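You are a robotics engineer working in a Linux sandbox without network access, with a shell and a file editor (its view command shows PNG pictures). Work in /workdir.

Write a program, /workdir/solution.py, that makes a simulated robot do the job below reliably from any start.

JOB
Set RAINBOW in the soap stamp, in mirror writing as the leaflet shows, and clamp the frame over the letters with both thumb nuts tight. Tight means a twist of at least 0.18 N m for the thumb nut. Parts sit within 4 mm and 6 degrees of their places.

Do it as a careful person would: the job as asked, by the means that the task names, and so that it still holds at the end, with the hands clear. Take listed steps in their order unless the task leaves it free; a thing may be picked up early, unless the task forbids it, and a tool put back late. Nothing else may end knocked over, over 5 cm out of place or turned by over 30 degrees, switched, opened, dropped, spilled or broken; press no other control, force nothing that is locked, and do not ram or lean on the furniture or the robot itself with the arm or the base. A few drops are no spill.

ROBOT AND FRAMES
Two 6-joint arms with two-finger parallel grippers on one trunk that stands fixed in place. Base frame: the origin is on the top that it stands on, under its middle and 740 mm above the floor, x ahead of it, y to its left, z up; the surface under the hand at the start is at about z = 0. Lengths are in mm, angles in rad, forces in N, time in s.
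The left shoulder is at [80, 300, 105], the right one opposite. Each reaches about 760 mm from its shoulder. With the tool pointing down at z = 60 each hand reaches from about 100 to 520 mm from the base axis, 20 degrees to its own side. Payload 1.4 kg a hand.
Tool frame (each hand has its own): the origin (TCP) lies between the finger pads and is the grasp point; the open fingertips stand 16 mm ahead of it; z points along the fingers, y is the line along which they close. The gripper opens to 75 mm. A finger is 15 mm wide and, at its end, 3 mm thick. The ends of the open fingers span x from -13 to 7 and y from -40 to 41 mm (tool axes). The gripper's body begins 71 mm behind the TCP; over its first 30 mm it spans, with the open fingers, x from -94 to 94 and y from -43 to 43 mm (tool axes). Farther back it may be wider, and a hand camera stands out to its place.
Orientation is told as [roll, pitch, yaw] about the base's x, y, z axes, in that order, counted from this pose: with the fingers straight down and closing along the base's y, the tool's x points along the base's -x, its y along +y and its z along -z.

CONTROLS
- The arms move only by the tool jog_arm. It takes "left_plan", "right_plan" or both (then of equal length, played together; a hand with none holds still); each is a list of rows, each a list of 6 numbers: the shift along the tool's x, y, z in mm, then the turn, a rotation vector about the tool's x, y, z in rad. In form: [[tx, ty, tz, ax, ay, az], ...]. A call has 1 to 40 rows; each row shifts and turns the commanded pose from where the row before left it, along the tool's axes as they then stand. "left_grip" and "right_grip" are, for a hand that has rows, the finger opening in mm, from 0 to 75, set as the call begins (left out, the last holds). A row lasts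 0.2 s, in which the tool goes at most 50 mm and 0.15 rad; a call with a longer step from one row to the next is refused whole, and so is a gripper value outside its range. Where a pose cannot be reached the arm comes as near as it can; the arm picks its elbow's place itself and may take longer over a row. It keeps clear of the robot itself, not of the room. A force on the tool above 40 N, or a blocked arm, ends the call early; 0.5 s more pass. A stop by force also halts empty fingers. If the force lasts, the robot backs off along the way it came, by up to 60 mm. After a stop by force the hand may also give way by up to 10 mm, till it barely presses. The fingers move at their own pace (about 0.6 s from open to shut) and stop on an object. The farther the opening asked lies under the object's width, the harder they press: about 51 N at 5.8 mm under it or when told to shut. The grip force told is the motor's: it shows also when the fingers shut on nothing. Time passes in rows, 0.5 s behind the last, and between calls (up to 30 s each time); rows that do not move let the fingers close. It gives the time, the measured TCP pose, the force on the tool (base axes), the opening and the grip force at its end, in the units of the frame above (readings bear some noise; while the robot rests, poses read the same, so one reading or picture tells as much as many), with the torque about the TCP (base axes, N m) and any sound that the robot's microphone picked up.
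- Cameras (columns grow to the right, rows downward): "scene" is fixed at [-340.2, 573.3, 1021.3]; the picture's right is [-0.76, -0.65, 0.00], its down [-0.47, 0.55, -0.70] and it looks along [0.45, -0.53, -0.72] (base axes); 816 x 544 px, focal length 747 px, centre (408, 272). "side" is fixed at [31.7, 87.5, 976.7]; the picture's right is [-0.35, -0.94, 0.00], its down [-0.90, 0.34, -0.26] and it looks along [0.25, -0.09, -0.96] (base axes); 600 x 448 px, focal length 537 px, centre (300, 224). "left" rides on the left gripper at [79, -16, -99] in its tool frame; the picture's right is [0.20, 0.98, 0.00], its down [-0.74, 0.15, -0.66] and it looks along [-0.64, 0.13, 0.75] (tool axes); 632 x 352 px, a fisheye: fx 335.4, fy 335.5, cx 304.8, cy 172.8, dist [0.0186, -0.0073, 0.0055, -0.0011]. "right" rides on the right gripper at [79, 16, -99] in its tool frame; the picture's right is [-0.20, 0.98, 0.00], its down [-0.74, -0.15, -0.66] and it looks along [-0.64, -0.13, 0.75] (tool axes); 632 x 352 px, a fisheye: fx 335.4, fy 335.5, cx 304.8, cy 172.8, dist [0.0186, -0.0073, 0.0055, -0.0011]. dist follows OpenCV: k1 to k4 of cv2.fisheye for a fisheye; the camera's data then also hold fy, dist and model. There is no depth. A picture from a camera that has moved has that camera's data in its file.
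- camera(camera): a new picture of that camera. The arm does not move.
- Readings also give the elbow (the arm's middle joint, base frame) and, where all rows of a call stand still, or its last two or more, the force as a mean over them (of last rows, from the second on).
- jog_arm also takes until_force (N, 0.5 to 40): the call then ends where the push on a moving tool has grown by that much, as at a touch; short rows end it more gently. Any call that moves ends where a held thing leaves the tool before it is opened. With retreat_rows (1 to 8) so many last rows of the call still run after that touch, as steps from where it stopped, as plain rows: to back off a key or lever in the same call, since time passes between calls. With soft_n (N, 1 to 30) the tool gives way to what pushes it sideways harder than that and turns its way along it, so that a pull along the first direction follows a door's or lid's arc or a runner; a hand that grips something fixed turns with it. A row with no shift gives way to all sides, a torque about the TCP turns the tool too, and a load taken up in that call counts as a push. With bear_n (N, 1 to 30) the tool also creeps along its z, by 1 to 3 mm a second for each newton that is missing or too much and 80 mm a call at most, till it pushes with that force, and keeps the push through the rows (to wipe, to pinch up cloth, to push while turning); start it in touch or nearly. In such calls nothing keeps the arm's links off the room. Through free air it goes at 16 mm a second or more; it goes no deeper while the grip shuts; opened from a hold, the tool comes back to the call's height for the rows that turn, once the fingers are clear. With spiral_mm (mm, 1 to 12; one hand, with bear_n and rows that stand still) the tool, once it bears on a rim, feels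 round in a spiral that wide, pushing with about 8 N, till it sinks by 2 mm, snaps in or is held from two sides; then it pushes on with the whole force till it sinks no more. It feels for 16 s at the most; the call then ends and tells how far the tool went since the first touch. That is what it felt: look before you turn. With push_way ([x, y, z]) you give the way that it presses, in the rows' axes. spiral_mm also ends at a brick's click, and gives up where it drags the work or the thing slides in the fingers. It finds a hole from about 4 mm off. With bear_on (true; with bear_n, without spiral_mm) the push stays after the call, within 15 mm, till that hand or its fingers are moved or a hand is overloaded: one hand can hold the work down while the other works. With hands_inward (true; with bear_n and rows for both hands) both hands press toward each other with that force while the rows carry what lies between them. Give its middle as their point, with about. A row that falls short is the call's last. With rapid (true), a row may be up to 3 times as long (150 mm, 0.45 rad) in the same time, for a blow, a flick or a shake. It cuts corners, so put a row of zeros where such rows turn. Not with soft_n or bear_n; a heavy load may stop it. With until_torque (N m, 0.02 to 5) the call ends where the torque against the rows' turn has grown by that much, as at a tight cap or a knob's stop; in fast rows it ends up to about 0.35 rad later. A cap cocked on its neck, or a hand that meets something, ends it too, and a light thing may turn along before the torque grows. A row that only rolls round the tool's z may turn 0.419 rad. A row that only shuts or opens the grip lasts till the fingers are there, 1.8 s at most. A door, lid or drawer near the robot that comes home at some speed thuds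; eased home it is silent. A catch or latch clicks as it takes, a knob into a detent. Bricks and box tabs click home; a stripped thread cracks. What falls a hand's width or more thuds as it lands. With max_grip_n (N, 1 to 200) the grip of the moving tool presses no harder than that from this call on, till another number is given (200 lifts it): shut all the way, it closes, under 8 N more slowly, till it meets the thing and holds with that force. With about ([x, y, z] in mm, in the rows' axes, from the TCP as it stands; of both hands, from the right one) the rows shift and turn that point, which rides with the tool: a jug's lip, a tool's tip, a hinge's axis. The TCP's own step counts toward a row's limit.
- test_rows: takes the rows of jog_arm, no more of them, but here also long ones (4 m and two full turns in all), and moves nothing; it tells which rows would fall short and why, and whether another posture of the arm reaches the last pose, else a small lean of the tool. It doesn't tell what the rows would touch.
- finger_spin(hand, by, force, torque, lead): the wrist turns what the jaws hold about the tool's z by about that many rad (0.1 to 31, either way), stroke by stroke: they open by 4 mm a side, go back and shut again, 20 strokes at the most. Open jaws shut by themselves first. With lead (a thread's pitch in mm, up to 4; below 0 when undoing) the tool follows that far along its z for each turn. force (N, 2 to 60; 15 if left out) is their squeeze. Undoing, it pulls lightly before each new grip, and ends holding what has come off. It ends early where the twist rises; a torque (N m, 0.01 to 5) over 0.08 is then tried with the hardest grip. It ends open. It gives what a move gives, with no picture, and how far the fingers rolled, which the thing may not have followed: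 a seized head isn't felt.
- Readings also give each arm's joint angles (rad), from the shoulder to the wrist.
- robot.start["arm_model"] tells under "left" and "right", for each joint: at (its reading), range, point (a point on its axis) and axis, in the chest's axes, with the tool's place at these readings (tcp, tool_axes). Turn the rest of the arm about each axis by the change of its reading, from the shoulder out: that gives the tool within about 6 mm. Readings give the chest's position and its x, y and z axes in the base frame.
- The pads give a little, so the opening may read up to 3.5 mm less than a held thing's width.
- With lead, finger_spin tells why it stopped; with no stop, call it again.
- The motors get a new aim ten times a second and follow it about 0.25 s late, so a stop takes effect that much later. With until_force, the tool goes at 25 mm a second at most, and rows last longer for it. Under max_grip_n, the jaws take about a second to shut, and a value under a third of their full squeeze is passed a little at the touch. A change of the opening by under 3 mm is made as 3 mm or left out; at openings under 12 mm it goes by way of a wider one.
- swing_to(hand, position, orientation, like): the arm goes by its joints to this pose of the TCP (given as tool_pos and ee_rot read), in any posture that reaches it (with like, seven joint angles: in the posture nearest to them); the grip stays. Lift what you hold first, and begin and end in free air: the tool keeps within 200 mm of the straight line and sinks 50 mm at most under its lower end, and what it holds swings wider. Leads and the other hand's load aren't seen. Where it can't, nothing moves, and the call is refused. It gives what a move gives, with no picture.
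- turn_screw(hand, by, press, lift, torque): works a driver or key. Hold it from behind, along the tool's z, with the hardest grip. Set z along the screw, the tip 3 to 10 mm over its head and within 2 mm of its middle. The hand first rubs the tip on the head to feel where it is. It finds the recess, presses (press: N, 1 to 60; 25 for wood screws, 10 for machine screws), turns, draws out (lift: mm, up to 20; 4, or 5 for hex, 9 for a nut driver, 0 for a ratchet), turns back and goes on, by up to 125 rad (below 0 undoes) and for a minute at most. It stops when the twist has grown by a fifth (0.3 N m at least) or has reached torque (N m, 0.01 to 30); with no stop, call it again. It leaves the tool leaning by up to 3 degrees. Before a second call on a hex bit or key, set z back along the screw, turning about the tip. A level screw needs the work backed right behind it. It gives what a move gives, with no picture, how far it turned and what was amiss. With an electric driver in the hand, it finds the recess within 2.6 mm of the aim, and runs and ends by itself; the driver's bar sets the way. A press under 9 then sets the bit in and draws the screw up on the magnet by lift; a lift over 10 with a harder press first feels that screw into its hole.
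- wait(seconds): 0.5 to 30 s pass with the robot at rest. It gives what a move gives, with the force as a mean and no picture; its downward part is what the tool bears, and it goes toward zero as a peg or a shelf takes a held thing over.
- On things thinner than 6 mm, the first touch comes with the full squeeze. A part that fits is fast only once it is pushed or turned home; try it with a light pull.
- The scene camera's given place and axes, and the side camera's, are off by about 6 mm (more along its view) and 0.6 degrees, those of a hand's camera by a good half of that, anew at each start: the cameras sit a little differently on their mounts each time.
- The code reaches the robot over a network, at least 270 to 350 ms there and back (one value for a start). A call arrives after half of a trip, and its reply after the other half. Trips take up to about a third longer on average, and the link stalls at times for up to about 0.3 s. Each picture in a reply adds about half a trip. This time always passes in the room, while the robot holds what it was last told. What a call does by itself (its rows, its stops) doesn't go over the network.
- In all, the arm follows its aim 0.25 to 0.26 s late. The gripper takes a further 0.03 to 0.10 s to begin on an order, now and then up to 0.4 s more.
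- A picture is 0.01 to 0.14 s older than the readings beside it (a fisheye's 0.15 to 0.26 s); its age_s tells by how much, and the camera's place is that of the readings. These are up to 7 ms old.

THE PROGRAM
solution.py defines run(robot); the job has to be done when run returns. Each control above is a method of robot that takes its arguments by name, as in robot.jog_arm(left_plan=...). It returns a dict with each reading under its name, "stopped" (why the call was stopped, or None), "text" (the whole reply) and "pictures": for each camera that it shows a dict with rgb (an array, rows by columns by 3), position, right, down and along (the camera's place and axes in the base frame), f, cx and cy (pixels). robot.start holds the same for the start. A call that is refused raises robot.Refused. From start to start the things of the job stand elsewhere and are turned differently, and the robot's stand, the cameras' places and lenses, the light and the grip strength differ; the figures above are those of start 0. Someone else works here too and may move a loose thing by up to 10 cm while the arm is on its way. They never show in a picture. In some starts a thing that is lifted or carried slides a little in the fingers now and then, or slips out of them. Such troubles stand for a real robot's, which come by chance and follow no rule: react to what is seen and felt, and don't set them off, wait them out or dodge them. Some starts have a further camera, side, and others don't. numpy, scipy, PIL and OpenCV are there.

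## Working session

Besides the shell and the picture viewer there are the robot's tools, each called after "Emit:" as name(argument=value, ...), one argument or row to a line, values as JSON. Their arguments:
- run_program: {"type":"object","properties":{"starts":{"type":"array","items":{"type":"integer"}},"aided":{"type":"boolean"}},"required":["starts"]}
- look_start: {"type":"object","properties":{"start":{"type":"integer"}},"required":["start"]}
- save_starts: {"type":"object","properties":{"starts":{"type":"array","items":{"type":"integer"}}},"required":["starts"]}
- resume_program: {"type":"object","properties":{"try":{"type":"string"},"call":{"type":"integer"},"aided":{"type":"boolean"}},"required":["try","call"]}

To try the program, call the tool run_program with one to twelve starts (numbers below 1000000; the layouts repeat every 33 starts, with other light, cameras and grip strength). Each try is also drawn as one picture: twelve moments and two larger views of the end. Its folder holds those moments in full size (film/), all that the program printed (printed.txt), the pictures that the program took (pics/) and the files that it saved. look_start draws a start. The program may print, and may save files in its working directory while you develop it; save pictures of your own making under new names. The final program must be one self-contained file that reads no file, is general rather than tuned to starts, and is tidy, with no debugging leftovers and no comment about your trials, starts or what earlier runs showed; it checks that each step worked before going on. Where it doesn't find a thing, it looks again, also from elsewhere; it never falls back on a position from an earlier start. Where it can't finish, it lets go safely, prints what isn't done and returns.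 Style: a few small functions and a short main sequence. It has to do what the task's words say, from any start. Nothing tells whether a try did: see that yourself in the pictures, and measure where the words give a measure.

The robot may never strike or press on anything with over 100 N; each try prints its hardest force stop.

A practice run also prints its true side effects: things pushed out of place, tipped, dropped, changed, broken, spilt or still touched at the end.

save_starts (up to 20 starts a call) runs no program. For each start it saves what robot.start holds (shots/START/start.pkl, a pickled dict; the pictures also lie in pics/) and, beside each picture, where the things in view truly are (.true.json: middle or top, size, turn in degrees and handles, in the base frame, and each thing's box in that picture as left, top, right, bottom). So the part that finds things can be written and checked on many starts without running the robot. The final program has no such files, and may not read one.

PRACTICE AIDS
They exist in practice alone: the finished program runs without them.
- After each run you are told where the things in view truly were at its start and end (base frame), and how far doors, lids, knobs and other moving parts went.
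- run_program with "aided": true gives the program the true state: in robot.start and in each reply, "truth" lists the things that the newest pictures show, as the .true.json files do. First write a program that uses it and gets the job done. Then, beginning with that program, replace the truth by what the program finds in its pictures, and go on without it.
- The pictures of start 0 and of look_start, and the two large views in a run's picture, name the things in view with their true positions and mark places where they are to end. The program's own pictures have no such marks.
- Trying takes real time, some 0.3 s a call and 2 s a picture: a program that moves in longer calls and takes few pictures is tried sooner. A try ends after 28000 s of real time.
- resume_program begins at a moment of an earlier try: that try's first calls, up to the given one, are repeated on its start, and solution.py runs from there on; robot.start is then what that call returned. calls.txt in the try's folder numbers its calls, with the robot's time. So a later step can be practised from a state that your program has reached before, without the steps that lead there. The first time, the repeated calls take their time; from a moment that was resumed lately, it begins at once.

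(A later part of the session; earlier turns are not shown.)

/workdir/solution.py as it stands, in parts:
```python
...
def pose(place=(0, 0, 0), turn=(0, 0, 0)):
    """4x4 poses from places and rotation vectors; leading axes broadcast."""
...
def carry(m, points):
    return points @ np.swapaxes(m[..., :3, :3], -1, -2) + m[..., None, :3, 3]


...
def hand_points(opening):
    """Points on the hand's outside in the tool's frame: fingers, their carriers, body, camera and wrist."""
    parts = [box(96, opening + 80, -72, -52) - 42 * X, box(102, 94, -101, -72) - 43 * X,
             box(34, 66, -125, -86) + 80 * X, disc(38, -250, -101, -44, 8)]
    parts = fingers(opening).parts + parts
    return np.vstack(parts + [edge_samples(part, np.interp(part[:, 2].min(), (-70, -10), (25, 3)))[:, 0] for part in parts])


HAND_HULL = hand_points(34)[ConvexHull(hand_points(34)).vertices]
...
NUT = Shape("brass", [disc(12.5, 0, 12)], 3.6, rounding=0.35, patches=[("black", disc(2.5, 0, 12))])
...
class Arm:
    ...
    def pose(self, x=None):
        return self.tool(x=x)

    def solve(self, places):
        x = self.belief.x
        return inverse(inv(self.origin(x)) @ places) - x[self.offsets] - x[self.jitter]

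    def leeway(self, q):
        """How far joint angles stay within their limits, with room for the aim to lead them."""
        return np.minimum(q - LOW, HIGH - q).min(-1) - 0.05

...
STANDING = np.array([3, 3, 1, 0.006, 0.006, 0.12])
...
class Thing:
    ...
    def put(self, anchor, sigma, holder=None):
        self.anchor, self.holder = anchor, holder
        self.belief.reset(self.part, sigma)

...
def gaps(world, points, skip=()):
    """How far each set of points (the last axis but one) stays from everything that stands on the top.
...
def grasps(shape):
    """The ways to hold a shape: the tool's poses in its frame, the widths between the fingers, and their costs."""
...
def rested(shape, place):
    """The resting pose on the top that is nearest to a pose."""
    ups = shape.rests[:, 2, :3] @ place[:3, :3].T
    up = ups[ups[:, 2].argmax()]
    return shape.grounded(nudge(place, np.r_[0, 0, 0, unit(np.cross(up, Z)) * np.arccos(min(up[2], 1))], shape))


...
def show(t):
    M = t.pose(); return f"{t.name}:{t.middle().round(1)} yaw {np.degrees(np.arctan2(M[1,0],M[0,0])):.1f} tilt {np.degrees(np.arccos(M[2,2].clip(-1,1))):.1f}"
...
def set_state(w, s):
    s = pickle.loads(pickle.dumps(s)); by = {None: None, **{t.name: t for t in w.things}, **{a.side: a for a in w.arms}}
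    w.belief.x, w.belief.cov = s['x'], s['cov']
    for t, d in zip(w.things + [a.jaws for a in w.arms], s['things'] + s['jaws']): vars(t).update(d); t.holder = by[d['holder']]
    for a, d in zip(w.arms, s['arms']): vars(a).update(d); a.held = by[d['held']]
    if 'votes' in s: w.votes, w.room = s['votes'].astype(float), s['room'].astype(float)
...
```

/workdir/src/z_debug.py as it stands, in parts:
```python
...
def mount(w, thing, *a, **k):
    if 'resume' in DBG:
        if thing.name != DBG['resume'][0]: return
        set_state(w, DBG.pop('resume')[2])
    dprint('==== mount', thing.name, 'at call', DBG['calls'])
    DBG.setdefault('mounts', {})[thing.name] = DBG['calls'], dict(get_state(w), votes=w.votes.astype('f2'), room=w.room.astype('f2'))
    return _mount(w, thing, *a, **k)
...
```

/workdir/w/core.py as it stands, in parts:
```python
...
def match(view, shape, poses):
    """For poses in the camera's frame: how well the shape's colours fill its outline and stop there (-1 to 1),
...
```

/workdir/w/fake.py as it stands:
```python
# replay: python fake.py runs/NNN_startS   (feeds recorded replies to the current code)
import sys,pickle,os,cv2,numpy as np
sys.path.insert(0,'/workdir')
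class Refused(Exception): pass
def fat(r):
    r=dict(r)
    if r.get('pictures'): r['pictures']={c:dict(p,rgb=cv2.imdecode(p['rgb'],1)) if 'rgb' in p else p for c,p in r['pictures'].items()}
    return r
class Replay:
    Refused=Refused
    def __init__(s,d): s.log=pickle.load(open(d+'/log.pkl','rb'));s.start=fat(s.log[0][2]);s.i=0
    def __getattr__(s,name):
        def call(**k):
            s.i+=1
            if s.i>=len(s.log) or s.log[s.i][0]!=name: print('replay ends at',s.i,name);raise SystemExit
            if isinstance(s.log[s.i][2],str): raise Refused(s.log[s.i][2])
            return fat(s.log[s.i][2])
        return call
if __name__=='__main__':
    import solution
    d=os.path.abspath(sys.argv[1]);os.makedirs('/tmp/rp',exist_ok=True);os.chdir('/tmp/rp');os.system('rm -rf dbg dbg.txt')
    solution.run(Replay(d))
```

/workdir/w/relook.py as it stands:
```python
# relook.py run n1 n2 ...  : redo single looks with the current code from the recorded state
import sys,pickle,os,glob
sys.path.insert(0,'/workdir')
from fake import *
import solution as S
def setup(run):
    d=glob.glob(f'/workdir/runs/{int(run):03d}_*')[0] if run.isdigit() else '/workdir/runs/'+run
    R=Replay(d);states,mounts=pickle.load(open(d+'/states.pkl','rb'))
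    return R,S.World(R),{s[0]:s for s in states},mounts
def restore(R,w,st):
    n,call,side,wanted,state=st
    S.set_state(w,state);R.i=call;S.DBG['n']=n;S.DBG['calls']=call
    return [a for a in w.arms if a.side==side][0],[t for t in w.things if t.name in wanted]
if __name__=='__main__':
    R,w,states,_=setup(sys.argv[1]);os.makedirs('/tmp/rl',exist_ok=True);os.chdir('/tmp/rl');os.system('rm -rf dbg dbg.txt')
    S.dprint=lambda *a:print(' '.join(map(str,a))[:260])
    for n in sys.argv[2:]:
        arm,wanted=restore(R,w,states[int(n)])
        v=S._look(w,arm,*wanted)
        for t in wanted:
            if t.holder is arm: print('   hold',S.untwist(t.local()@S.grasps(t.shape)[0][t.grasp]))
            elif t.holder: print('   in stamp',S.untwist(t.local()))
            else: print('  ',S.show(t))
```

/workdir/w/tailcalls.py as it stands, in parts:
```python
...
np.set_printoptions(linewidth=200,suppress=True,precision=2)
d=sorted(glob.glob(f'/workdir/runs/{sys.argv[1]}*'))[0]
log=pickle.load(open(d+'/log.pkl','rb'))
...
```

Emit:
run_program(
  starts=[27,28,16,24,4,2,9,11,1,31,5,29],
  aided=true,
)

```text
start 27: the program ran to its end; ended at 1167 s after 394 calls; force stops 0; side effects: none; picture: runs/032_start27/film.png
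truly, at the start (base frame, mm): red letter block middle [332.0, 203.0, 15.0], turned 42.0 degrees; orange letter block middle [365.0, -190.0, 15.0], turned 134.0 degrees; yellow letter block middle [128.0, 11.0, 15.0], turned 47.0 degrees; green letter block middle [140.0, 189.0, 15.0], turned 52.0 degrees; teal letter block middle [241.0, -151.0, 15.0], turned -164.0 degrees; blue letter block middle [407.0, 35.0, 15.0], turned 179.0 degrees; purple letter block middle [240.0, 222.0, 15.0], turned -35.0 degrees; clamp frame middle [326.0, -84.0, 4.0], turned 1.0 degrees; thumb nut middle [330.0, 283.0, 6.0], turned 135.0 degrees; thumb nut middle [134.0, 262.0, 6.0], turned 159.0 degrees; red soap arch middle [298.0, -242.0, 27.0], turned -86.0 degrees; yellow soap arch middle [355.0, -400.0, 20.0], turned -93.0 degrees; rainbow leaflet middle [529.0, -400.0, 133.0], turned -90.0 degrees; green soap arch middle [213.0, -258.0, 17.0], turned -94.0 degrees; stamp leaflet middle [543.0, 116.0, 133.0], turned -91.0 degrees; rainbow mould middle [240.0, -400.0, 20.0], turned -90.0 degrees
truly, at the end (base frame, mm): red letter block middle [217.0, 18.0, 31.0], turned -90.0 degrees; orange letter block middle [217.0, 31.0, 31.0], turned -90.0 degrees; yellow letter block middle [217.0, 43.0, 31.0], turned 90.0 degrees; green letter block middle [217.0, 55.0, 31.0], turned -90.0 degrees; teal letter block middle [217.0, 69.0, 31.0], turned -90.0 degrees; blue letter block middle [217.0, 82.0, 31.0], turned -90.0 degrees; purple letter block middle [217.0, 98.0, 31.0], turned -90.0 degrees; clamp frame middle [218.0, 59.0, 27.0], turned 90.0 degrees; thumb nut middle [330.0, 283.0, 6.0], turned 135.0 degrees; thumb nut middle [134.0, 262.0, 6.0], turned 159.0 degrees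; rainbow mould middle [240.0, -400.0, 20.0], turned -90.0 degrees; blue soap arch middle [215.0, -540.0, 13.0], turned -85.0 degrees; orange soap arch middle [300.0, -555.0, 24.0], turned -87.0 degrees; yellow soap arch middle [355.0, -400.0, 20.0], turned -93.0 degrees; green soap arch middle [213.0, -258.0, 17.0], turned -94.0 degrees; red soap arch middle [298.0, -242.0, 27.0], turned -86.0 degrees
the robot is in the way of its right arm
the robot is in the way of its left arm
the robot is in the way of its left arm
the robot is in the way of its left arm
the robot is in the way of its left arm
the robot is in the way of its left arm
the robot is in the way of its left arm
the robot is in the way of its left arm
the robot is in the way of its left arm
the robot is in the way of its left arm
the robot is in the way of its left arm
the robot is in the way of its left arm
the robot is in the way of its left arm
Not done: nut 1 could not be put in its place
cpu 127

start 28: the simulator could not run this start; take another

start 16: the program ran to its end; ended at 2344 s after 730 calls; force stops 0; side effects: none; picture: runs/032_start16/film.png
truly, at the start (base frame, mm): red letter block middle [384.0, 105.0, 15.0], turned 168.0 degrees; orange letter block middle [149.0, 286.0, 15.0], turned 74.0 degrees; yellow letter block middle [317.0, -102.0, 15.0], turned -100.0 degrees; green letter block middle [70.0, 119.0, 15.0], turned 156.0 degrees; teal letter block middle [375.0, 38.0, 15.0], turned 161.0 degrees; blue letter block middle [174.0, -94.0, 15.0], turned -167.0 degrees; purple letter block middle [262.0, 223.0, 15.0], turned -174.0 degrees; clamp frame middle [165.0, -135.0, 4.0], turned -6.0 degrees; thumb nut middle [325.0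, 254.0, 6.0], turned -118.0 degrees; thumb nut middle [64.0, 178.0, 6.0], turned -90.0 degrees; red soap arch middle [298.0, -242.0, 27.0], turned -86.0 degrees; yellow soap arch middle [355.0, -400.0, 20.0], turned -93.0 degrees; rainbow leaflet middle [529.0, -400.0, 133.0], turned -90.0 degrees; stamp leaflet middle [532.0, 130.0, 133.0], turned -85.0 degrees; green soap arch middle [213.0, -258.0, 17.0], turned -94.0 degrees; rainbow mould middle [240.0, -400.0, 20.0], turned -90.0 degrees
truly, at the end (base frame, mm): red letter block middle [216.0, 18.0, 31.0], turned -90.0 degrees; orange letter block middle [216.0, 32.0, 30.0], turned -91.0 degrees; yellow letter block middle [216.0, 44.0, 30.0], turned -91.0 degrees; green letter block middle [216.0, 56.0, 30.0], turned -91.0 degrees; teal letter block middle [217.0, 69.0, 30.0], turned -91.0 degrees; blue letter block middle [217.0, 83.0, 30.0], turned -91.0 degrees; purple letter block middle [217.0, 98.0, 30.0], turned -91.0 degrees; clamp frame middle [216.0, 60.0, 27.0], turned 89.0 degrees; thumb nut middle [218.0, 147.0, 36.0], turned 177.0 degrees; thumb nut middle [216.0, -29.0, 37.0], turned 112.0 degrees; blue soap arch middle [215.0, -540.0, 13.0], turned -85.0 degrees; rainbow mould middle [240.0, -400.0, 20.0], turned -90.0 degrees; orange soap arch middle [300.0, -555.0, 24.0], turned -87.0 degrees; yellow soap arch middle [355.0, -400.0, 20.0], turned -93.0 degrees; green soap arch middle [213.0, -258.0, 17.0], turned -94.0 degrees; red soap arch middle [298.0, -242.0, 27.0], turned -86.0 degrees
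the robot is in the way of its left arm
the left arm was stopped: out of reach
REFUSED swing_to it found no way there; nothing moved
the robot is in the way of its left arm
REFUSED swing_to it found no way there; nothing moved
the robot is in the way of its left arm
REFUSED swing_to it found no way there; nothing moved
the robot is in the way of its left arm
REFUSED swing_to it found no way there; nothing moved
the robot is in the way of its left arm
REFUSED swing_to it found no way there; nothing moved
the robot is in the way of its left arm
REFUSED swing_to it found no way there; nothing moved
the robot is in the way of its left arm
the fingers missed nut 2
the left arm was stopped: stopped in row 7 (left hand): the held thing left the tool; the commanded pose is now the measured one
RAINBOW is set and clamped.
cpu 165

start 24: the simulator could not run this start; take another

start 4: the program ran to its end; ended at 5569 s after 2023 calls; force stops 0; side effects: none; picture: runs/032_start4/film.png
truly, at the start (base frame, mm): red letter block middle [378.0, -351.0, 15.0], turned 62.0 degrees; orange letter block middle [116.0, 128.0, 15.0], turned 113.0 degrees; yellow letter block middle [60.0, -112.0, 15.0], turned 144.0 degrees; green letter block middle [204.0, 5.0, 15.0], turned 103.0 degrees; teal letter block middle [396.0, -185.0, 15.0], turned -169.0 degrees; blue letter block middle [204.0, -359.0, 15.0], turned 133.0 degrees; purple letter block middle [336.0, 87.0, 15.0], turned -54.0 degrees; clamp frame middle [231.0, -296.0, 4.0], turned 5.0 degrees; thumb nut middle [388.0, -87.0, 6.0], turned 129.0 degrees; thumb nut middle [12.0, -77.0, 6.0], turned 85.0 degrees; red soap arch middle [298.0, -442.0, 27.0], turned -86.0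 degrees; stamp leaflet middle [532.0, -129.0, 133.0], turned -91.0 degrees; letter rack middle [315.0, -140.0, 6.0], turned -90.0 degrees; soap stamp body middle [217.0, -140.0, 20.0], turned -90.0 degrees; green soap arch middle [213.0, -458.0, 17.0], turned -94.0 degrees; yellow soap arch middle [355.0, -600.0, 20.0], turned -93.0 degrees
truly, at the end (base frame, mm): red letter block middle [217.0, -181.0, 31.0], turned -90.0 degrees; orange letter block middle [217.0, -168.0, 31.0], turned -90.0 degrees; yellow letter block middle [217.0, -156.0, 31.0], turned -90.0 degrees; green letter block middle [217.0, -144.0, 31.0], turned 90.0 degrees; teal letter block middle [217.0, -130.0, 31.0], turned -90.0 degrees; blue letter block middle [217.0, -117.0, 31.0], turned -90.0 degrees; purple letter block middle [217.0, -101.0, 31.0], turned -89.0 degrees; clamp frame middle [217.0, -139.0, 27.0], turned 91.0 degrees; thumb nut middle [205.0, -236.0, 37.0], turned 65.0 degrees; thumb nut middle [12.0, -77.0, 6.0], turned 85.0 degrees; green soap arch middle [213.0, -458.0, 17.0], turned -94.0 degrees; red soap arch middle [298.0, -442.0, 27.0], turned -86.0 degrees; rainbow mould middle [240.0, -600.0, 20.0], turned -90.0 degrees; yellow soap arch middle [355.0, -600.0, 20.0], turned -93.0 degrees; blue soap arch middle [215.0, -740.0, 13.0], turned -85.0 degrees; orange soap arch middle [300.0, -755.0, 24.0], turned -87.0 degrees
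nut 1 is nowhere to be seen
nut 1 is nowhere to be seen
nut 1 is nowhere to be seen
nut 1 is nowhere to be seen
nut 1 is nowhere to be seen
nut 1 is nowhere to be seen
nut 1 is nowhere to be seen
nut 1 is nowhere to be seen
nut 1 is nowhere to be seen
nut 1 is nowhere to be seen
nut 1 is nowhere to be seen
Not done: nut 1 could not be put in its place
cpu 370

start 2: the simulator could not run this start; take another

start 9: the program ran to its end; ended at 2097 s after 608 calls; force stops 0; side effects: none; picture: runs/032_start9/film.png
truly, at the start (base frame, mm): red letter block middle [321.0, -270.0, 18.0], turned 102.0 degrees; orange letter block middle [390.0, -2.0, 15.0], turned 28.0 degrees; yellow letter block middle [260.0, 143.0, 15.0], turned -55.0 degrees; green letter block middle [137.0, -18.0, 15.0], turned -32.0 degrees; teal letter block middle [275.0, 95.0, 15.0], turned -153.0 degrees; blue letter block middle [297.0, -14.0, 15.0], turned -82.0 degrees; purple letter block middle [167.0, 213.0, 15.0], turned 130.0 degrees; clamp frame middle [258.0, -217.0, 4.0], turned -16.0 degrees; thumb nut middle [65.0, 80.0, 6.0], turned -94.0 degrees; thumb nut middle [207.0, 121.0, 6.0], turned -30.0 degrees; red soap arch middle [298.0, -342.0, 27.0], turned -86.0 degrees; green soap arch middle [213.0, -358.0, 17.0], turned -94.0 degrees; yellow soap arch middle [355.0, -500.0, 20.0], turned -93.0 degrees; rainbow leaflet middle [529.0, -500.0, 133.0], turned -90.0 degrees; stamp leaflet middle [523.0, 33.0, 133.0], turned -92.0 degrees; rainbow mould middle [240.0, -500.0, 20.0], turned -90.0 degrees
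truly, at the end (base frame, mm): red letter block middle [217.0, -80.0, 30.0], turned -91.0 degrees; orange letter block middle [217.0, -67.0, 30.0], turned -90.0 degrees; yellow letter block middle [217.0, -55.0, 30.0], turned 90.0 degrees; green letter block middle [217.0, -43.0, 30.0], turned 90.0 degrees; teal letter block middle [217.0, -29.0, 30.0], turned -90.0 degrees; blue letter block middle [217.0, -16.0, 30.0], turned -90.0 degrees; purple letter block middle [217.0, 0.0, 30.0], turned -91.0 degrees; clamp frame middle [217.0, -40.0, 27.0], turned 89.0 degrees; thumb nut middle [218.0, 49.0, 36.0], turned -152.0 degrees; thumb nut middle [216.0, -127.0, 37.0], turned -95.0 degrees; rainbow mould middle [240.0, -500.0, 20.0], turned -90.0 degrees; green soap arch middle [213.0, -358.0, 17.0], turned -94.0 degrees; yellow soap arch middle [355.0, -500.0, 20.0], turned -93.0 degrees; blue soap arch middle [215.0, -640.0, 13.0], turned -85.0 degrees; red soap arch middle [298.0, -342.0, 27.0], turned -86.0 degrees; orange soap arch middle [300.0, -655.0, 24.0], turned -87.0 degrees
the robot is in the way of its left arm
RAINBOW is set and clamped.
cpu 146

start 11: the program ran to its end; ended at 519 s after 190 calls; force stops 0; side effects: none; picture: runs/032_start11/film.png
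truly, at the start (base frame, mm): red letter block middle [328.0, 45.0, 15.0], turned -128.0 degrees; orange letter block middle [217.0, 19.0, 15.0], turned 33.0 degrees; yellow letter block middle [266.0, -105.0, 10.0], turned 102.0 degrees; green letter block middle [286.0, 207.0, 15.0], turned 27.0 degrees; teal letter block middle [115.0, -164.0, 15.0], turned 46.0 degrees; blue letter block middle [116.0, 217.0, 15.0], turned 104.0 degrees; purple letter block middle [330.0, -130.0, 9.0], turned 119.0 degrees; clamp frame middle [250.0, -105.0, 4.0], turned 12.0 degrees; thumb nut middle [321.0, 252.0, 6.0], turned 90.0 degrees; thumb nut middle [81.0, 35.0, 6.0], turned 48.0 degrees; red soap arch middle [248.0, -242.0, 27.0], turned -86.0 degrees; stamp leaflet middle [497.0, 111.0, 133.0], turned -95.0 degrees; rainbow leaflet middle [486.0, -398.0, 133.0], turned -91.0 degrees; yellow soap arch middle [305.0, -400.0, 20.0], turned -93.0 degrees; green soap arch middle [163.0, -258.0, 17.0], turned -94.0 degrees; rainbow mould middle [190.0, -400.0, 20.0], turned -90.0 degrees
truly, at the end (base frame, mm): red letter block middle [166.0, 18.0, 31.0], turned -90.0 degrees; orange letter block middle [167.0, 32.0, 31.0], turned -90.0 degrees; yellow letter block middle [266.0, -105.0, 10.0], turned 102.0 degrees; green letter block middle [286.0, 207.0, 15.0], turned 27.0 degrees; teal letter block middle [115.0, -164.0, 15.0], turned 46.0 degrees; blue letter block middle [116.0, 217.0, 15.0], turned 104.0 degrees; purple letter block middle [330.0, -130.0, 9.0], turned 119.0 degrees; clamp frame middle [250.0, -105.0, 4.0], turned 12.0 degrees; thumb nut middle [321.0, 252.0, 6.0], turned 90.0 degrees; thumb nut middle [81.0, 35.0, 6.0], turned 48.0 degrees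; orange soap arch middle [250.0, -555.0, 24.0], turned -87.0 degrees; blue soap arch middle [165.0, -540.0, 13.0], turned -85.0 degrees; rainbow mould middle [190.0, -400.0, 20.0], turned -90.0 degrees; yellow soap arch middle [305.0, -400.0, 20.0], turned -93.0 degrees; green soap arch middle [163.0, -258.0, 17.0], turned -94.0 degrees; red soap arch middle [248.0, -242.0, 27.0], turned -86.0 degrees
no way to take I
no way to take I
no way to take I
no way to take I
no way to take I
no way to take I
no way to take I
no way to take I
no way to take I
no way to take I
no way to take I
no way to take I
Not done: I could not be put in its place
cpu 115

start 1: the program did not end by itself; ended at 107 s after 39 calls; force stops 0; side effects: none; picture: runs/032_start1/film.png
truly, at the start (base frame, mm): red letter block middle [351.0, -116.0, 15.0], turned 90.0 degrees; orange letter block middle [307.0, 246.0, 15.0], turned 163.0 degrees; yellow letter block middle [418.0, 88.0, 15.0], turned -10.0 degrees; green letter block middle [205.0, 319.0, 15.0], turned 69.0 degrees; teal letter block middle [376.0, -45.0, 15.0], turned 10.0 degrees; blue letter block middle [237.0, 384.0, 15.0], turned -3.0 degrees; purple letter block middle [159.0, 86.0, 15.0], turned -150.0 degrees; clamp frame middle [194.0, -91.0, 4.0], turned 3.0 degrees; thumb nut middle [415.0, 158.0, 6.0], turned 132.0 degrees; thumb nut middle [128.0, 168.0, 6.0], turned -87.0 degrees; red soap arch middle [298.0, -242.0, 27.0], turned -86.0 degrees; yellow soap arch middle [355.0, -400.0, 20.0], turned -93.0 degrees; rainbow leaflet middle [529.0, -400.0, 133.0], turned -90.0 degrees; green soap arch middle [213.0, -258.0, 17.0], turned -94.0 degrees; rainbow mould middle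 [240.0, -400.0, 20.0], turned -90.0 degrees; stamp leaflet middle [569.0, 111.0, 133.0], turned -84.0 degrees
truly, at the end (base frame, mm): red letter block middle [351.0, -116.0, 15.0], turned 90.0 degrees; orange letter block middle [307.0, 246.0, 15.0], turned 163.0 degrees; yellow letter block middle [418.0, 88.0, 15.0], turned -10.0 degrees; green letter block middle [205.0, 319.0, 15.0], turned 69.0 degrees; teal letter block middle [376.0, -45.0, 15.0], turned 10.0 degrees; blue letter block middle [237.0, 384.0, 15.0], turned -3.0 degrees; purple letter block middle [159.0, 86.0, 15.0], turned -150.0 degrees; clamp frame middle [194.0, -91.0, 4.0], turned 3.0 degrees; thumb nut middle [415.0, 158.0, 6.0], turned 132.0 degrees; thumb nut middle [128.0, 168.0, 6.0], turned -87.0 degrees; yellow soap arch middle [355.0, -400.0, 20.0], turned -93.0 degrees; rainbow mould middle [240.0, -400.0, 20.0], turned -90.0 degrees; rainbow leaflet middle [529.0, -400.0, 133.0], turned -90.0 degrees; red soap arch middle [298.0, -242.0, 27.0], turned -86.0 degrees; orange soap arch middle [300.0, -555.0, 24.0], turned -87.0 degrees; green soap arch middle [213.0, -258.0, 17.0], turned -94.0 degrees

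start 31: the simulator could not run this start; take another

start 5: the program ran to its end; ended at 2478 s after 770 calls; force stops 0; side effects: none; picture: runs/032_start5/film.png
truly, at the start (base frame, mm): red letter block middle [421.0, -98.0, 15.0], turned -47.0 degrees; orange letter block middle [117.0, 219.0, 15.0], turned -17.0 degrees; yellow letter block middle [297.0, 318.0, 15.0], turned -131.0 degrees; green letter block middle [363.0, 246.0, 15.0], turned 127.0 degrees; teal letter block middle [425.0, 67.0, 15.0], turned -152.0 degrees; blue letter block middle [269.0, -159.0, 15.0], turned -94.0 degrees; purple letter block middle [385.0, 144.0, 15.0], turned 19.0 degrees; clamp frame middle [211.0, -92.0, 4.0], turned 2.0 degrees; thumb nut middle [301.0, 200.0, 6.0], turned -28.0 degrees; thumb nut middle [179.0, 292.0, 6.0], turned -167.0 degrees; red soap arch middle [298.0, -242.0, 27.0], turned -86.0 degrees; yellow soap arch middle [355.0, -400.0, 20.0], turned -93.0 degrees; rainbow leaflet middle [529.0, -400.0, 133.0], turned -90.0 degrees; green soap arch middle [213.0, -258.0, 17.0], turned -94.0 degrees; rainbow mould middle [240.0, -400.0, 20.0], turned -90.0 degrees; stamp leaflet middle [575.0, 83.0, 133.0], turned -91.0 degrees
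truly, at the end (base frame, mm): red letter block middle [217.0, 20.0, 30.0], turned -90.0 degrees; orange letter block middle [217.0, 34.0, 30.0], turned -90.0 degrees; yellow letter block middle [217.0, 46.0, 30.0], turned -91.0 degrees; green letter block middle [217.0, 58.0, 30.0], turned 89.0 degrees; teal letter block middle [217.0, 71.0, 30.0], turned -91.0 degrees; blue letter block middle [217.0, 85.0, 30.0], turned -91.0 degrees; purple letter block middle [218.0, 100.0, 30.0], turned -91.0 degrees; clamp frame middle [218.0, 61.0, 27.0], turned 89.0 degrees; thumb nut middle [218.0, 148.0, 37.0], turned -113.0 degrees; thumb nut middle [216.0, -28.0, 36.0], turned -106.0 degrees; blue soap arch middle [215.0, -540.0, 13.0], turned -85.0 degrees; rainbow mould middle [240.0, -400.0, 20.0], turned -90.0 degrees; orange soap arch middle [300.0, -555.0, 24.0], turned -87.0 degrees; yellow soap arch middle [355.0, -400.0, 20.0], turned -93.0 degrees; green soap arch middle [213.0, -258.0, 17.0], turned -94.0 degrees; red soap arch middle [298.0, -242.0, 27.0], turned -86.0 degrees
the robot is in the way of its left arm
the robot is in the way of its left arm
the robot is in the way of its left arm
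the robot is in the way of its left arm
the robot is in the way of its left arm
RAINBOW is set and clamped.
cpu 149

start 29: the simulator could not run this start; take another
```

```bash
cd /workdir; ls runs | grep 032; cat runs/032_start1/printed.txt | tail -5; ls runs/032_start1 runs/032_start28 2>&1 | head -30; free -m; dmesg 2>/dev/null | tail -5; tail -3 runs/032_start1/calls.txt | cut -c1-200
```

```text
032_start1
032_start11
032_start16
032_start2
032_start24
032_start27
032_start28
032_start29
032_start31
032_start4
032_start5
032_start9
runs/032_start1:
calls.txt
dbg
dbg.txt
film
film.png
pics
printed.txt
solution.py

runs/032_start28:
dbg
dbg.txt
pics
printed.txt
solution.py
               total        used        free      shared  buff/cache   available
Mem:            3984         364        3010          13         840        3619
Swap:              0           0           0
37 99.4 s test_rows
38 106.9 s jog_arm
39 107.2 s camera
```

```bash
cd /workdir; cat > w/brief.sh <<'E'
# brief.sh run from to regex : notes, looks reduced to the things in regex
f=$(ls -d /workdir/runs/$1*|head -1)/dbg.txt
python3 - "$f" "$2" "$3" "$4" <<'P'
import sys,re
f,a,b,rx=sys.argv[1:];on=not a
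for l in open(f):
    l=l.rstrip()
    if a and l.startswith('==== mount '+a): on=True
    elif b and on and re.match(b,l): break
    if not on: continue
    if l.startswith('#'):
        h,t=l.split(']:',1);t=' '.join(m.group(0) for m in re.finditer(r'\??(%s)(\[[-\d,]+\]L?[.\d]+|(!!)? [-.\dm/]+( \[[-+.\d]+\])?)'%rx,t))
        if not t and h.endswith('['): continue
        l=re.sub(r"[ .']+",' ',h)+'] '+t
    l=re.sub(r"hand would fall short|the arm would meet the robot's|posture|reaches the last pose",'',l)
    print(re.sub(r' +',' ',l)[:190])
P
E
sh w/brief.sh 032_start27 "nut 1" "" "nut [12]" | awk '/test_rows/{n++; if(n>1) next} /^plan/{n=0} {print}' | head -50
```

```text
==== mount nut 1 at call 343
plan nut 1 left 69 [110. 105. 0.] cost=10.6 direct=inf least=1.6 tool=[[-0.2, -0.4, -0.9], [2.9, 5.0, 18.0]]
 c347 test_rows: None |
trouble the robot is in the way of its left arm
plan nut 1 left 69 [260. 225. 0.] cost=16.4 direct=inf least=1.6 tool=[[-0.2, -0.4, -0.9], [2.9, 5.0, 18.0]]
 c351 test_rows: None |
trouble the robot is in the way of its left arm
plan nut 1 left 69 [110. 135. 0.] cost=22.5 direct=inf least=1.6 tool=[[-0.2, -0.4, -0.9], [2.9, 5.0, 18.0]]
 c355 test_rows: None |
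trouble the robot is in the way of its left arm
plan nut 1 left 69 [110. 120. 0.] cost=28.6 direct=inf least=1.6 tool=[[-0.2, -0.4, -0.9], [2.9, 5.0, 18.0]]
 c359 test_rows: None |
trouble the robot is in the way of its left arm
plan nut 1 left 69 [110. 135. 0.] cost=34.5 direct=inf least=1.6 tool=[[-0.2, -0.4, -0.9], [2.9, 5.0, 18.0]]
 c363 test_rows: None |
trouble the robot is in the way of its left arm
plan nut 1 left 69 [110. 120. 0.] cost=40.6 direct=inf least=1.6 tool=[[-0.2, -0.4, -0.9], [2.9, 5.0, 18.0]]
 c367 test_rows: None |
trouble the robot is in the way of its left arm
plan nut 1 left 69 [110. 120. 0.] cost=46.6 direct=inf least=1.6 tool=[[-0.2, -0.4, -0.9], [2.9, 5.0, 18.0]]
 c371 test_rows: None |
trouble the robot is in the way of its left arm
plan nut 1 left 69 [110. 135. 0.] cost=52.5 direct=inf least=1.6 tool=[[-0.2, -0.4, -0.9], [2.9, 5.0, 18.0]]
 c375 test_rows: None |
trouble the robot is in the way of its left arm
plan nut 1 left 69 [110. 120. 0.] cost=58.6 direct=inf least=1.6 tool=[[-0.2, -0.4, -0.9], [2.9, 5.0, 18.0]]
 c379 test_rows: None |
trouble the robot is in the way of its left arm
plan nut 1 left 69 [260. 255. 0.] cost=64.3 direct=inf least=1.6 tool=[[-0.2, -0.4, -0.9], [2.9, 5.0, 18.0]]
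 c383 test_rows: None |
trouble the robot is in the way of its left arm
plan nut 1 left 69 [110. 135. 0.] cost=70.5 direct=inf least=1.6 tool=[[-0.2, -0.4, -0.9], [2.9, 5.0, 18.0]]
 c387 test_rows: None |
trouble the robot is in the way of its left arm
plan nut 1 left 69 [260. 240. 0.] cost=76.4 direct=inf least=1.6 tool=[[-0.2, -0.4, -0.9], [2.9, 5.0, 18.0]]
 c391 test_rows: None |
trouble the robot is in the way of its left arm
```

```bash
cd /workdir/w; export OMP_NUM_THREADS=1; cat > st.py <<'E'
# state at a mount of a run
from relook import *
from solution import *
def at_mount(run,name):
    R,w,states,mounts=setup(run);set_state(w,mounts[name][1]);return w,R,states
E
python - <<'E'
from st import *
import solution as S
S.dprint=print
w,R,_=at_mount('032_start27','nut 1')
t=w.nuts[0];print([show(n) for n in w.nuts]);t.put(rested(t.shape,t.pose()),STANDING)
tools,widths,costs=grasps(NUT)
for arm in w.arms:
    held=t.pose()@tools;q=arm.solve(held);ok=arm.leeway(q)>0
    low=carry(held,HAND_HULL)[...,2].min(1)
    room=gaps(w,carry(held,hand_points(39)),[t]);own,w.own=w.own,[];r2=gaps(w,carry(held,hand_points(39)),[t]);w.own=own
    print(arm.side,ok.sum())
    for g in np.nonzero(ok&(low>.5))[0][np.argsort(-room[ok&(low>.5)])][:8]: print('  ',g,q[g],room[g].round(1),r2[g].round(1),low[g].round(1),held[g][:3,2])
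print(np.argwhere(w.room[30:70,190:260]<0).shape)
w,R,states=at_mount('032_start11','I')
t=w.blocks[2];print(show(t),show(w.frame),show(w.blocks[6]),t.pose()[:3,:3])
E
sh brief.sh 032_start11 I "" "I" | head -12
```

```text
['nut 1:[133.2 261.3   5.4] yaw -8.8 tilt 2.8', 'nut 2:[330.9 281.2   5.1] yaw -50.3 tilt 1.7']
right 28
   127 [ 1.36  0.88  1.05  0.62 -0.56 -0.78] -2.0 -2.0 1.9 [-0.42  0.48 -0.77]
   126 [ 1.36  0.88  1.05  0.62 -0.56 -0.78] -3.2 -3.2 0.7 [-0.42  0.48 -0.77]
   321 [ 1.25  1.15  0.62  1.13 -0.54  1.8 ] -4.2 -4.2 1.6 [-0.44  0.24 -0.87]
   109 [ 1.4   0.75  1.3   0.34 -0.36 -0.41] -10.4 -2.0 1.9 [-0.23  0.6  -0.77]
   108 [ 1.41  0.75  1.3   0.34 -0.36 -0.41] -11.3 -3.1 0.7 [-0.23  0.6  -0.77]
   129 [ 1.41  1.04  0.68  0.94 -0.42 -0.79] -13.1 8.1 2.0 [-0.33  0.38 -0.87]
   128 [ 1.41  1.05  0.68  0.94 -0.42 -0.79] -13.8 8.7 0.7 [-0.33  0.38 -0.87]
   72 [1.52 0.72 1.37 0.25 0.15 0.23] -22.7 34.0 0.7 [ 0.21  0.61 -0.77]
left 218
   69 [ 0.4  -0.1   2.6   1.06  0.22 -0.46] 1.6 40.0 1.6 [-0.31 -0.39 -0.87]
   15 [-0.3   0.08  2.44  1.1   0.06 -0.14] -2.5 21.8 1.6 [-0.49  0.08 -0.87]
   303 [-0.74  0.08  2.43  1.1  -0.06  0.09] -3.0 2.9 1.6 [-0.33  0.38 -0.87]
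   321 [-0.52  0.09  2.42  1.1  -0.   -0.03] -4.2 -4.2 1.6 [-0.44  0.24 -0.87]
   249 [-1.43 -0.09  2.59  1.06 -0.23  0.4 ] -5.3 25.4 1.6 [ 0.16  0.47 -0.87]
   267 [-1.19 -0.01  2.52  1.07 -0.18  0.3 ] -5.7 -0.3 1.6 [-0.01  0.5  -0.87]
   264 [-1.13 -0.23  2.59  1.05 -0.14  0.38] -6.1 5.0 0.7 [-0.01  0.34 -0.94]
   265 [-1.13 -0.23  2.58  1.05 -0.14  0.38] -6.2 6.4 2.1 [-0.01  0.34 -0.94]
(0, 2)
I:[260.5 -97.2  15. ] yaw -77.8 tilt 1.6 frame:[ 246.6 -104.     3.7] yaw -167.8 tilt 0.1 W:[ 326.9 -130.4    7.4] yaw 80.0 tilt 90.6 [[ 0.21  0.98  0.01]
 [-0.98  0.21 -0.02]
 [-0.03 -0.01  1.  ]]
==== mount I at call 134
#35 c137 look r [262 -98 111 ] [ I ] ?I[259,-90]L.71 I .68m.57/.71/.71/4
trouble no way to take I
#36 c140 look r [ 265 -104 112 ] [ I ] ?I[259,-90]L.69 I!! .70m.57/.61/.57/6 ?I[271,-102].41
#37 c143 look r [ 267 -103 112 ] [ I ] ?I[261,-89]L.62 I .56m.59/.90/.84/1
trouble no way to take I
#38 c146 look r [ 263 -106 114 ] [ I ] ?I[260,-90]L.68 I!! .73m.64/.87/.55/2 ?I[256,-104]L.58 I!! .68m.59/.94/.29/1 ?I[272,-101].43
#39 c149 look r [ 263 -105 112 ] [ I ] ?I[263,-103]L.59 I!! .71m.58/.86/.52/1 ?I[264,-105].47 I!! .48m.48/.88/.55/3 ?I[86,29]L.43 ?I[83,29].43 ?I[264,-101].42 ?I[82,31].39
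#40 c152 look r [ 263 -106 112 ] [ I ] ?I[260,-90]L.75 I .73m.73/.92/.79/6
trouble no way to take I
#41 c155 look r [ 264 -105 115 ] [ I ] ?I[259,-90]L.67 I .70m.61/.75/.73/6
trouble no way to take I
```

```bash
cd /workdir; sh w/brief.sh 032_start4 "nut 1" "" "nut [12]" | head -34; grep -c . runs/032_start4/dbg.txt
```

```text
==== mount nut 1 at call 297
plan nut 1 right 242 direct cost=2.1 direct=2.1 least=1.6 tool=[[-0.0, -0.0, -1.0], [0.0, 0.0, 18.0]]
#61 c300 look r [390 -88 74 ] [ nut 1 ] nut 1 .87m.76/1/.88/0
grip nut 1 [-0.36 0.73 0.33 0. -0. 0. ] [1.1, 0.8, 4.2]
#62 c310 look r [ 217 -232 87 ] [ nut 1 , stamp , frame ] nut 1 .73m.69/.96/.74/1
hold nut 1 24.0 [ 0.22 -0.09 -2.6 -0. -0.02 -0. ]
#63 c312 look r [ 213 -231 62 ] [ nut 1 , stamp , frame ] nut 1 .81m.71/.96/.71/0
hold nut 1 24.0 [ 0.02 -0.13 -2.42 0. -0.01 -0. ]
on stud 3.3563611272651386
dropped 3.397117807147829
#64 c320 look r [ 215 -230 86 ] [ nut 1 , stamp , frame ] nut 1 .79m.72/.96/.69/0
hold nut 1 24.0 [-0.24 -0.11 -2.02 -0. -0.02 -0. ]
#65 c322 look r [ 213 -231 63 ] [ nut 1 , stamp , frame ] nut 1 .86m.76/.96/.69/0
hold nut 1 24.0 [-0.55 -0.12 -1.64 -0. -0.01 -0.01]
on stud 2.7929534343466855
dropped 2.6094279284924653
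#66 c332 look r [ 212 -229 86 ] [ nut 1 , stamp , frame ] nut 1 .77m.71/.96/.82/0
hold nut 1 24.0 [-0.74 -0.17 -1.31 -0. -0.02 -0.01]
#67 c334 look r [ 214 -231 64 ] [ nut 1 , stamp , frame ] nut 1 .83m.74/.96/.82/0
hold nut 1 24.0 [-0.98 -0.15 -0.98 -0.01 -0.01 -0.01]
on stud 2.0281055964877197
dropped -5.126020391262067
#68 c343 look r [ 208 -236 98 ] [ nut 1 , stamp ] nut 1!! .53m.41/1/.19/30
#69 c346 look r [ 216 -230 114 ] [ nut 1 ] nut 1!! .50m.47/1/.46/37
#70 c349 look r [ 216 -230 116 ] [ nut 1 ] nut 1!! .47m.43/1/.28/32
#71 c352 look r [ 215 -232 116 ] [ nut 1 ] nut 1!! .82m.69/1/.25/43
after nut 1 False [ 0. 0. -0. 0. 0. 0.]
#72 c355 look r [ 215 -230 114 ] [ nut 1 ] 
#73 c358 look r [ 216 -232 114 ] [ nut 1 ] ?nut 1[204,-243].64 ?nut 1[206,-253].62
#74 c361 look r [ 215 -230 115 ] [ nut 1 ] 
#79 c376 look r [ 29 -110 175 ] [] nut 2 .94m.73/.65/1/0
#80 c379 look r [ 53 -150 167 ] [] nut 2 .87m.78/1/.92/6 ?nut 1[212,-236].60
#99 c436 look r [313 -91 171 ] [] ?nut 1[199,-264].64
#103 c448 look r [ 14 -116 173 ] [] nut 2 .90m.82/1/.98/1
691Exception ignored on flushing sys.stdout:
BrokenPipeError: [Errno 32] Broken pipe
```

```bash
cd /workdir/w; cat > crops.py <<'E'
# crops.py RUN n... : central crops of debug pictures
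import sys,cv2,glob,numpy as np
d=glob.glob(f'/workdir/runs/{sys.argv[1]}')[0];ims=[]
for n in sys.argv[2:]:
    im=cv2.imread(glob.glob(f'{d}/dbg/{int(n):03d}_*')[0])[40:520,330:930];im=cv2.resize(im,None,fx=.66,fy=.66,interpolation=cv2.INTER_AREA);cv2.putText(im,n,(4,14),0,.5,(0,255,255),1);ims.append(im)
while len(ims)%4 and len(ims)>4: ims.append(ims[0]*0)
cv2.imwrite('/workdir/w/m1.png',np.vstack([np.hstack(ims[i:i+4]) for i in range(0,len(ims),4)]))
E
python crops.py 032_start4 60 61 62 63 67 68 69 71; sed -n '/mount frame/,/mount nut/p' ../runs/032_start4/dbg.txt | cut -c1-220; grep "^#6[237] " ../runs/032_start4/dbg.txt | cut -c1-220; python t9.py 032_start4 | tail -9
```

```text
==== mount frame at call 272
plan frame right 7 direct cost=4.7 direct=4.7 least=4.4 tool=[[-0.0, 0.0, -1.0], [0.0, -0.0, 18.0]]
#56 c275 look r [ 229. -299.   73.] ['frame']: stamp .69m.50/.41/.92/1 frame .94m.72/.74/.86/1 rack .39m.53/.87/.85/1 ?nut 2[386,-89].51 ?nut 2[264,-538].50 nut 2!! .60m.47/1/.43/0
grip frame [ 1.39  0.03  0.21  0.    0.   -0.  ] [0.1, -0.6, 10.7]
#57 c284 look r [ 206. -144.   92.] ['frame', 'stamp']: frame .92m.76/.73/.67/2 rack .58m.63/.63/1/1 ?nut 2[12,-76].68
hold frame 39.2 [-1.59  0.13 -0.3   0.01  0.03 -0.  ]
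#58 c286 look r [ 205. -147.   70.] ['frame', 'stamp']: frame .89m.74/.73/.72/1 rack .51m.60/.69/1/2 nut 1 .67m.69/1/.98/2 ?nut 2[11,-76].65
hold frame 39.2 [-1.79  0.1   0.66  0.01  0.02  0.  ]
hooked [ 0.05 -1.93 16.65 -0.    0.01 -0.  ]
#59 c291 look r [ 215. -144.   59.] ['frame', 'stamp']: frame .91m.72/.69/.86/1 rack .45m.56/.75/.97/4 nut 1 .68m.68/1/.95/0 ?nut 2[10,-75].72 nut 2 .65m.69/1/.95/3
hold frame 39.2 [-1.89  0.13 -0.32  0.    0.   -0.  ]
studs [ 0.45 -1.56  8.15 -0.    0.   -0.  ]
shaken [ 0.58 -1.11  9.28 -0.   -0.01  0.  ]
pressed [ 0.18 -1.07 -0.42 -0.    0.    0.  ] [-1.2, 1.7, 6.6]
#60 c297 look r [ 215. -147.   88.] ['frame', 'stamp']: frame .79m.59/.42/.83/1 rack .51m.60/.73/.97/1 nut 1 .76m.73/1/.97/1 nut 2 .65m.68/1/.93/1
after frame True [ 0.11  0.23 -1.49 -0.02  0.    0.  ]
==== mount nut 1 at call 297
#62 c310 look r [ 217. -232.   87.] ['nut 1', 'stamp', 'frame']: nut 1 .73m.69/.96/.74/1 stamp .82m.44/.18/.74/0 frame .81m.64/.53/.96/4 rack!! .26m.34/.48/.76/1
#63 c312 look r [ 213. -231.   62.] ['nut 1', 'stamp', 'frame']: nut 1 .81m.71/.96/.71/0 stamp .82m.45/.20/.79/0 frame .82m.62/.44/.91/2 rack!! .19m.27/.26/1/0
#67 c334 look r [ 214. -231.   64.] ['nut 1', 'stamp', 'frame']: nut 1 .83m.74/.96/.82/0 stamp .84m.45/.20/.84/0 frame .84m.63/.45/.81/0 rack!! .26m.30/.27/1/1
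57 frame r seen - err [ 0.1 -0.1 -0.7] stamp [-0.3 -0.6  0.3] rel [ 0.4  0.5 -1.0] ray 1.1 hold [-1.6  0.1 -0.3]
58 frame r seen - err [ 0.9 -0.3 -1.2] stamp [-0.3 -0.6  0.3] rel [ 1.2  0.2 -1.5] ray 1.6 hold [-1.8  0.1  0.6]
59 frame r seen - err [-0.0  0.9 -0.3] stamp [-0.3 -0.5  0.3] rel [ 0.2  1.5 -0.5] ray 1.4 hold [-3.1  0.2  0.0]
62 nut 1 r seen S err [-0.5 -0.5  1.3] stamp [-0.6 -0.4  0.2] rel [ 0.1 -0.2  1.1] ray -0.8 hold [ 0.2 -0.1 -2.6]
63 nut 1 r seen S err [-0.9 -0.8  1.6] stamp [-0.8 -0.5  0.2] rel [-0.1 -0.3  1.4] ray -1.2 hold [ 0.0 -0.1 -2.4]
64 nut 1 r seen S err [-0.6 -0.8  0.7] stamp [-0.8 -0.6  0.2] rel [ 0.3 -0.2  0.5] ray -0.3 hold [-0.2 -0.1 -2.0]
65 nut 1 r seen S err [-0.4 -0.7  0.3] stamp [-1.0 -0.6  0.2] rel [ 0.6 -0.1  0.1] ray 0.2 hold [-0.5 -0.1 -1.6]
66 nut 1 r seen S err [ 0.1  0.4  0.8] stamp [-1.1 -0.3  0.2] rel [ 1.2  0.8  0.6] ray 0.4 hold [-0.7 -0.1 -1.3]
67 nut 1 r seen S err [ 0.7  0.1 -0.2] stamp [-1.0 -0.5  0.2] rel [ 1.7  0.6 -0.5] ray 1.5 hold [-1.0 -0.1 -1.0]
```

View /workdir/w/m1.png

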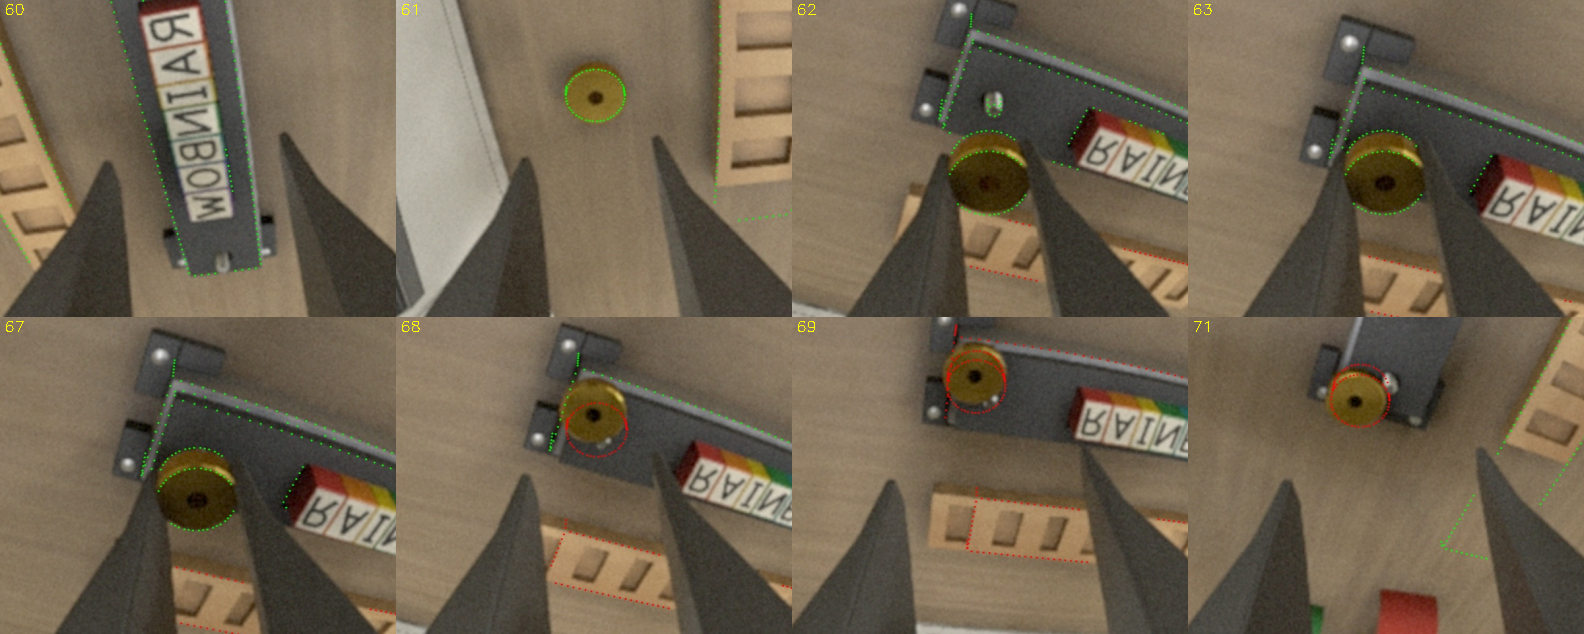

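```bash
cd /workdir/runs; for d in 02[0-9]* 030* 032*; do s=$(grep -h "^on stud\|^dropped\|^after nut" $d/dbg.txt 2>/dev/null | sed -E 's/on stud /top /; s/dropped /> /; s/([0-9]\.[0-9])[0-9]+/\1/g; s/after nut . (True|False).*/\1;/' | tr '\n' ' '); [ -n "$s" ] && echo $d $s; done; cd ../w; cat plays.py; sh brief.sh 032_start16 "nut 2" "stroke" "nut 2" | awk '/test_rows/{n++; if(n>1) next} /^plan/{n=0} {print}' | cut -c1-150 | head -60
```

```text
020_start0 top [-0.0 -0.1 5.1 -0. -0. 0. ] [0.8, -2.4, 5.5]
023_start0 top [ 5.8 -0.3 9.6] [0.8, -0.5, 11.5] thumb [216, -234, 45] yaw -9.0 t0 | soap [216, -141, 20] yaw -90.0 t0
028_start0 top 3.7 thumb [213, -224, 45] yaw 45.0 t1 | soap [216, -141, 20] yaw -90.0 t0 > 3.7 thumb [213, -232, 46] yaw 46.0 t1 | soap [216, -141, 20] yaw -90.0 t0 top 2.8 thumb [219, -235, 45] yaw 46.0 t1 | soap [216, -141, 20] yaw -90.0 t0 > -0.3 thumb [216, -228, 43] yaw 42.0 t0 | soap [216, -140, 20] yaw -90.0 t0 top 4.8 thumb [222, -47, 46] yaw 25.0 t1 | soap [216, -140, 20] yaw -90.0 t0 > 1.6 thumb [216, -52, 43] yaw 31.0 t0 | soap [216, -140, 20] yaw -90.0 t0
030_start2 top 3.1 > 0.3 True;
030_start7 top 2.7 > -0.0 True; top 3.0 > 0.1 True;
032_start16 top 3.5 > 0.8 True; top 3.1 > 3.0 top 2.4 > -0.3 True;
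032_start4 top 3.3 > 3.3 top 2.7 > 2.6 top 2.0 > -5.1 False;
032_start5 top 2.7 > 0.0 True; top 2.0 > -1.0 True;
032_start9 top 4.5 > 1.8 True; top 3.7 > 1.0 True;
import sys,pickle,glob,numpy as np
np.set_printoptions(linewidth=200,suppress=True,precision=0)
d=glob.glob(f'/workdir/runs/{int(sys.argv[1]):03d}_*')[0]
for c,s,q0,a0,A,q,F,k,t in pickle.load(open(d+'/plays.pkl','rb')):
    if int(sys.argv[2])<=c<=int(sys.argv[3]): print(c,s[0],len(A),'q',(q*100).round(),'moved',(q-q0)*1e3,'last',(A[-1]-(A[-3] if len(A)>2 else a0))*1e3,'aim-q',(A[-1]-q)*1e3,F)
==== mount nut 2 at call 441
plan nut 2 left 296 direct cost=1.9 direct=1.9 least=1.6 tool=[[0.0, -0.0, -1.0], [-0.0, 0.0, 18.0]]
#75 c445 look l [321 253 73 ] [ nut 2 ] nut 2 .86m.79/1/.97/0
grip nut 2 [-0.05 -1. 0.63 0. 0. -0. ] [-0.1, 0.7, 7.7]
trouble the fingers missed nut 2
#76 c456 look l [321 253 116 ] [ nut 2 ] ?nut 2[343,337].82 nut 2 .86m.79/1/.88/0
plan nut 2 left 134 direct cost=2.0 direct=2.0 least=1.6 tool=[[-0.0, 0.0, -1.0], [0.0, -0.0, 18.0]]
#77 c459 look l [342 337 75 ] [ nut 2 ] nut 2 .87m.78/1/.83/0
grip nut 2 [ 1.55 1.98 0.54 -0.01 0. 0. ] [1.1, 0.9, 7.1]
#78 c470 look l [212 149 88 ] [ nut 2 , stamp , frame ] nut 2 .75m.70/.93/.83/2
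hold nut 2 24.0 [ 0.46 0.2 -1.44 -0. -0.02 0. ]
#79 c472 look l [212 149 64 ] [ nut 2 , stamp , frame ] nut 2 .82m.72/.91/.85/1
hold nut 2 24.0 [ 0.26 0.17 -1.25 0. -0.03 -0. ]
on stud 3.1377860008911966
dropped 3.0432085309184913
#80 c480 look l [215 146 87 ] [ nut 2 , stamp , frame ] nut 2 .72m.67/.93/.90/1
hold nut 2 24.0 [ 0.21 0.25 -1.02 -0. -0.01 -0. ]
#81 c482 look l [213 149 66 ] [ nut 2 , stamp , frame ] nut 2 .80m.71/.93/.81/0
hold nut 2 24.0 [ 0.01 0.24 -0.84 0. -0.02 -0. ]
on stud 2.453152673728077
dropped -0.3281153280657847
#82 c492 look l [212 148 102 ] [ nut 2 , stamp ] nut 2 .86m.78/1/.77/2
after nut 2 True [-0.1 0.86 0.48 -0.02 0.01 -0. ]
#83 c495 look l [211 -27 93 ] [ nut 1 , frame , stamp ] 
```

```bash
cd /workdir/runs; grep -l "spiral_mm" */solution.py; for d in $(grep -l "spiral_mm" */solution.py | xargs -n1 dirname); do echo == $d; grep -h -B6 -A6 "spiral_mm" $d/solution.py | cut -c1-170 | head -16; sed -n '/mount nut/,$p' $d/dbg.txt | grep -v "^#" | cut -c1-260 | head -14; done 2>/dev/null | head -90
```

```text
(no output)
```

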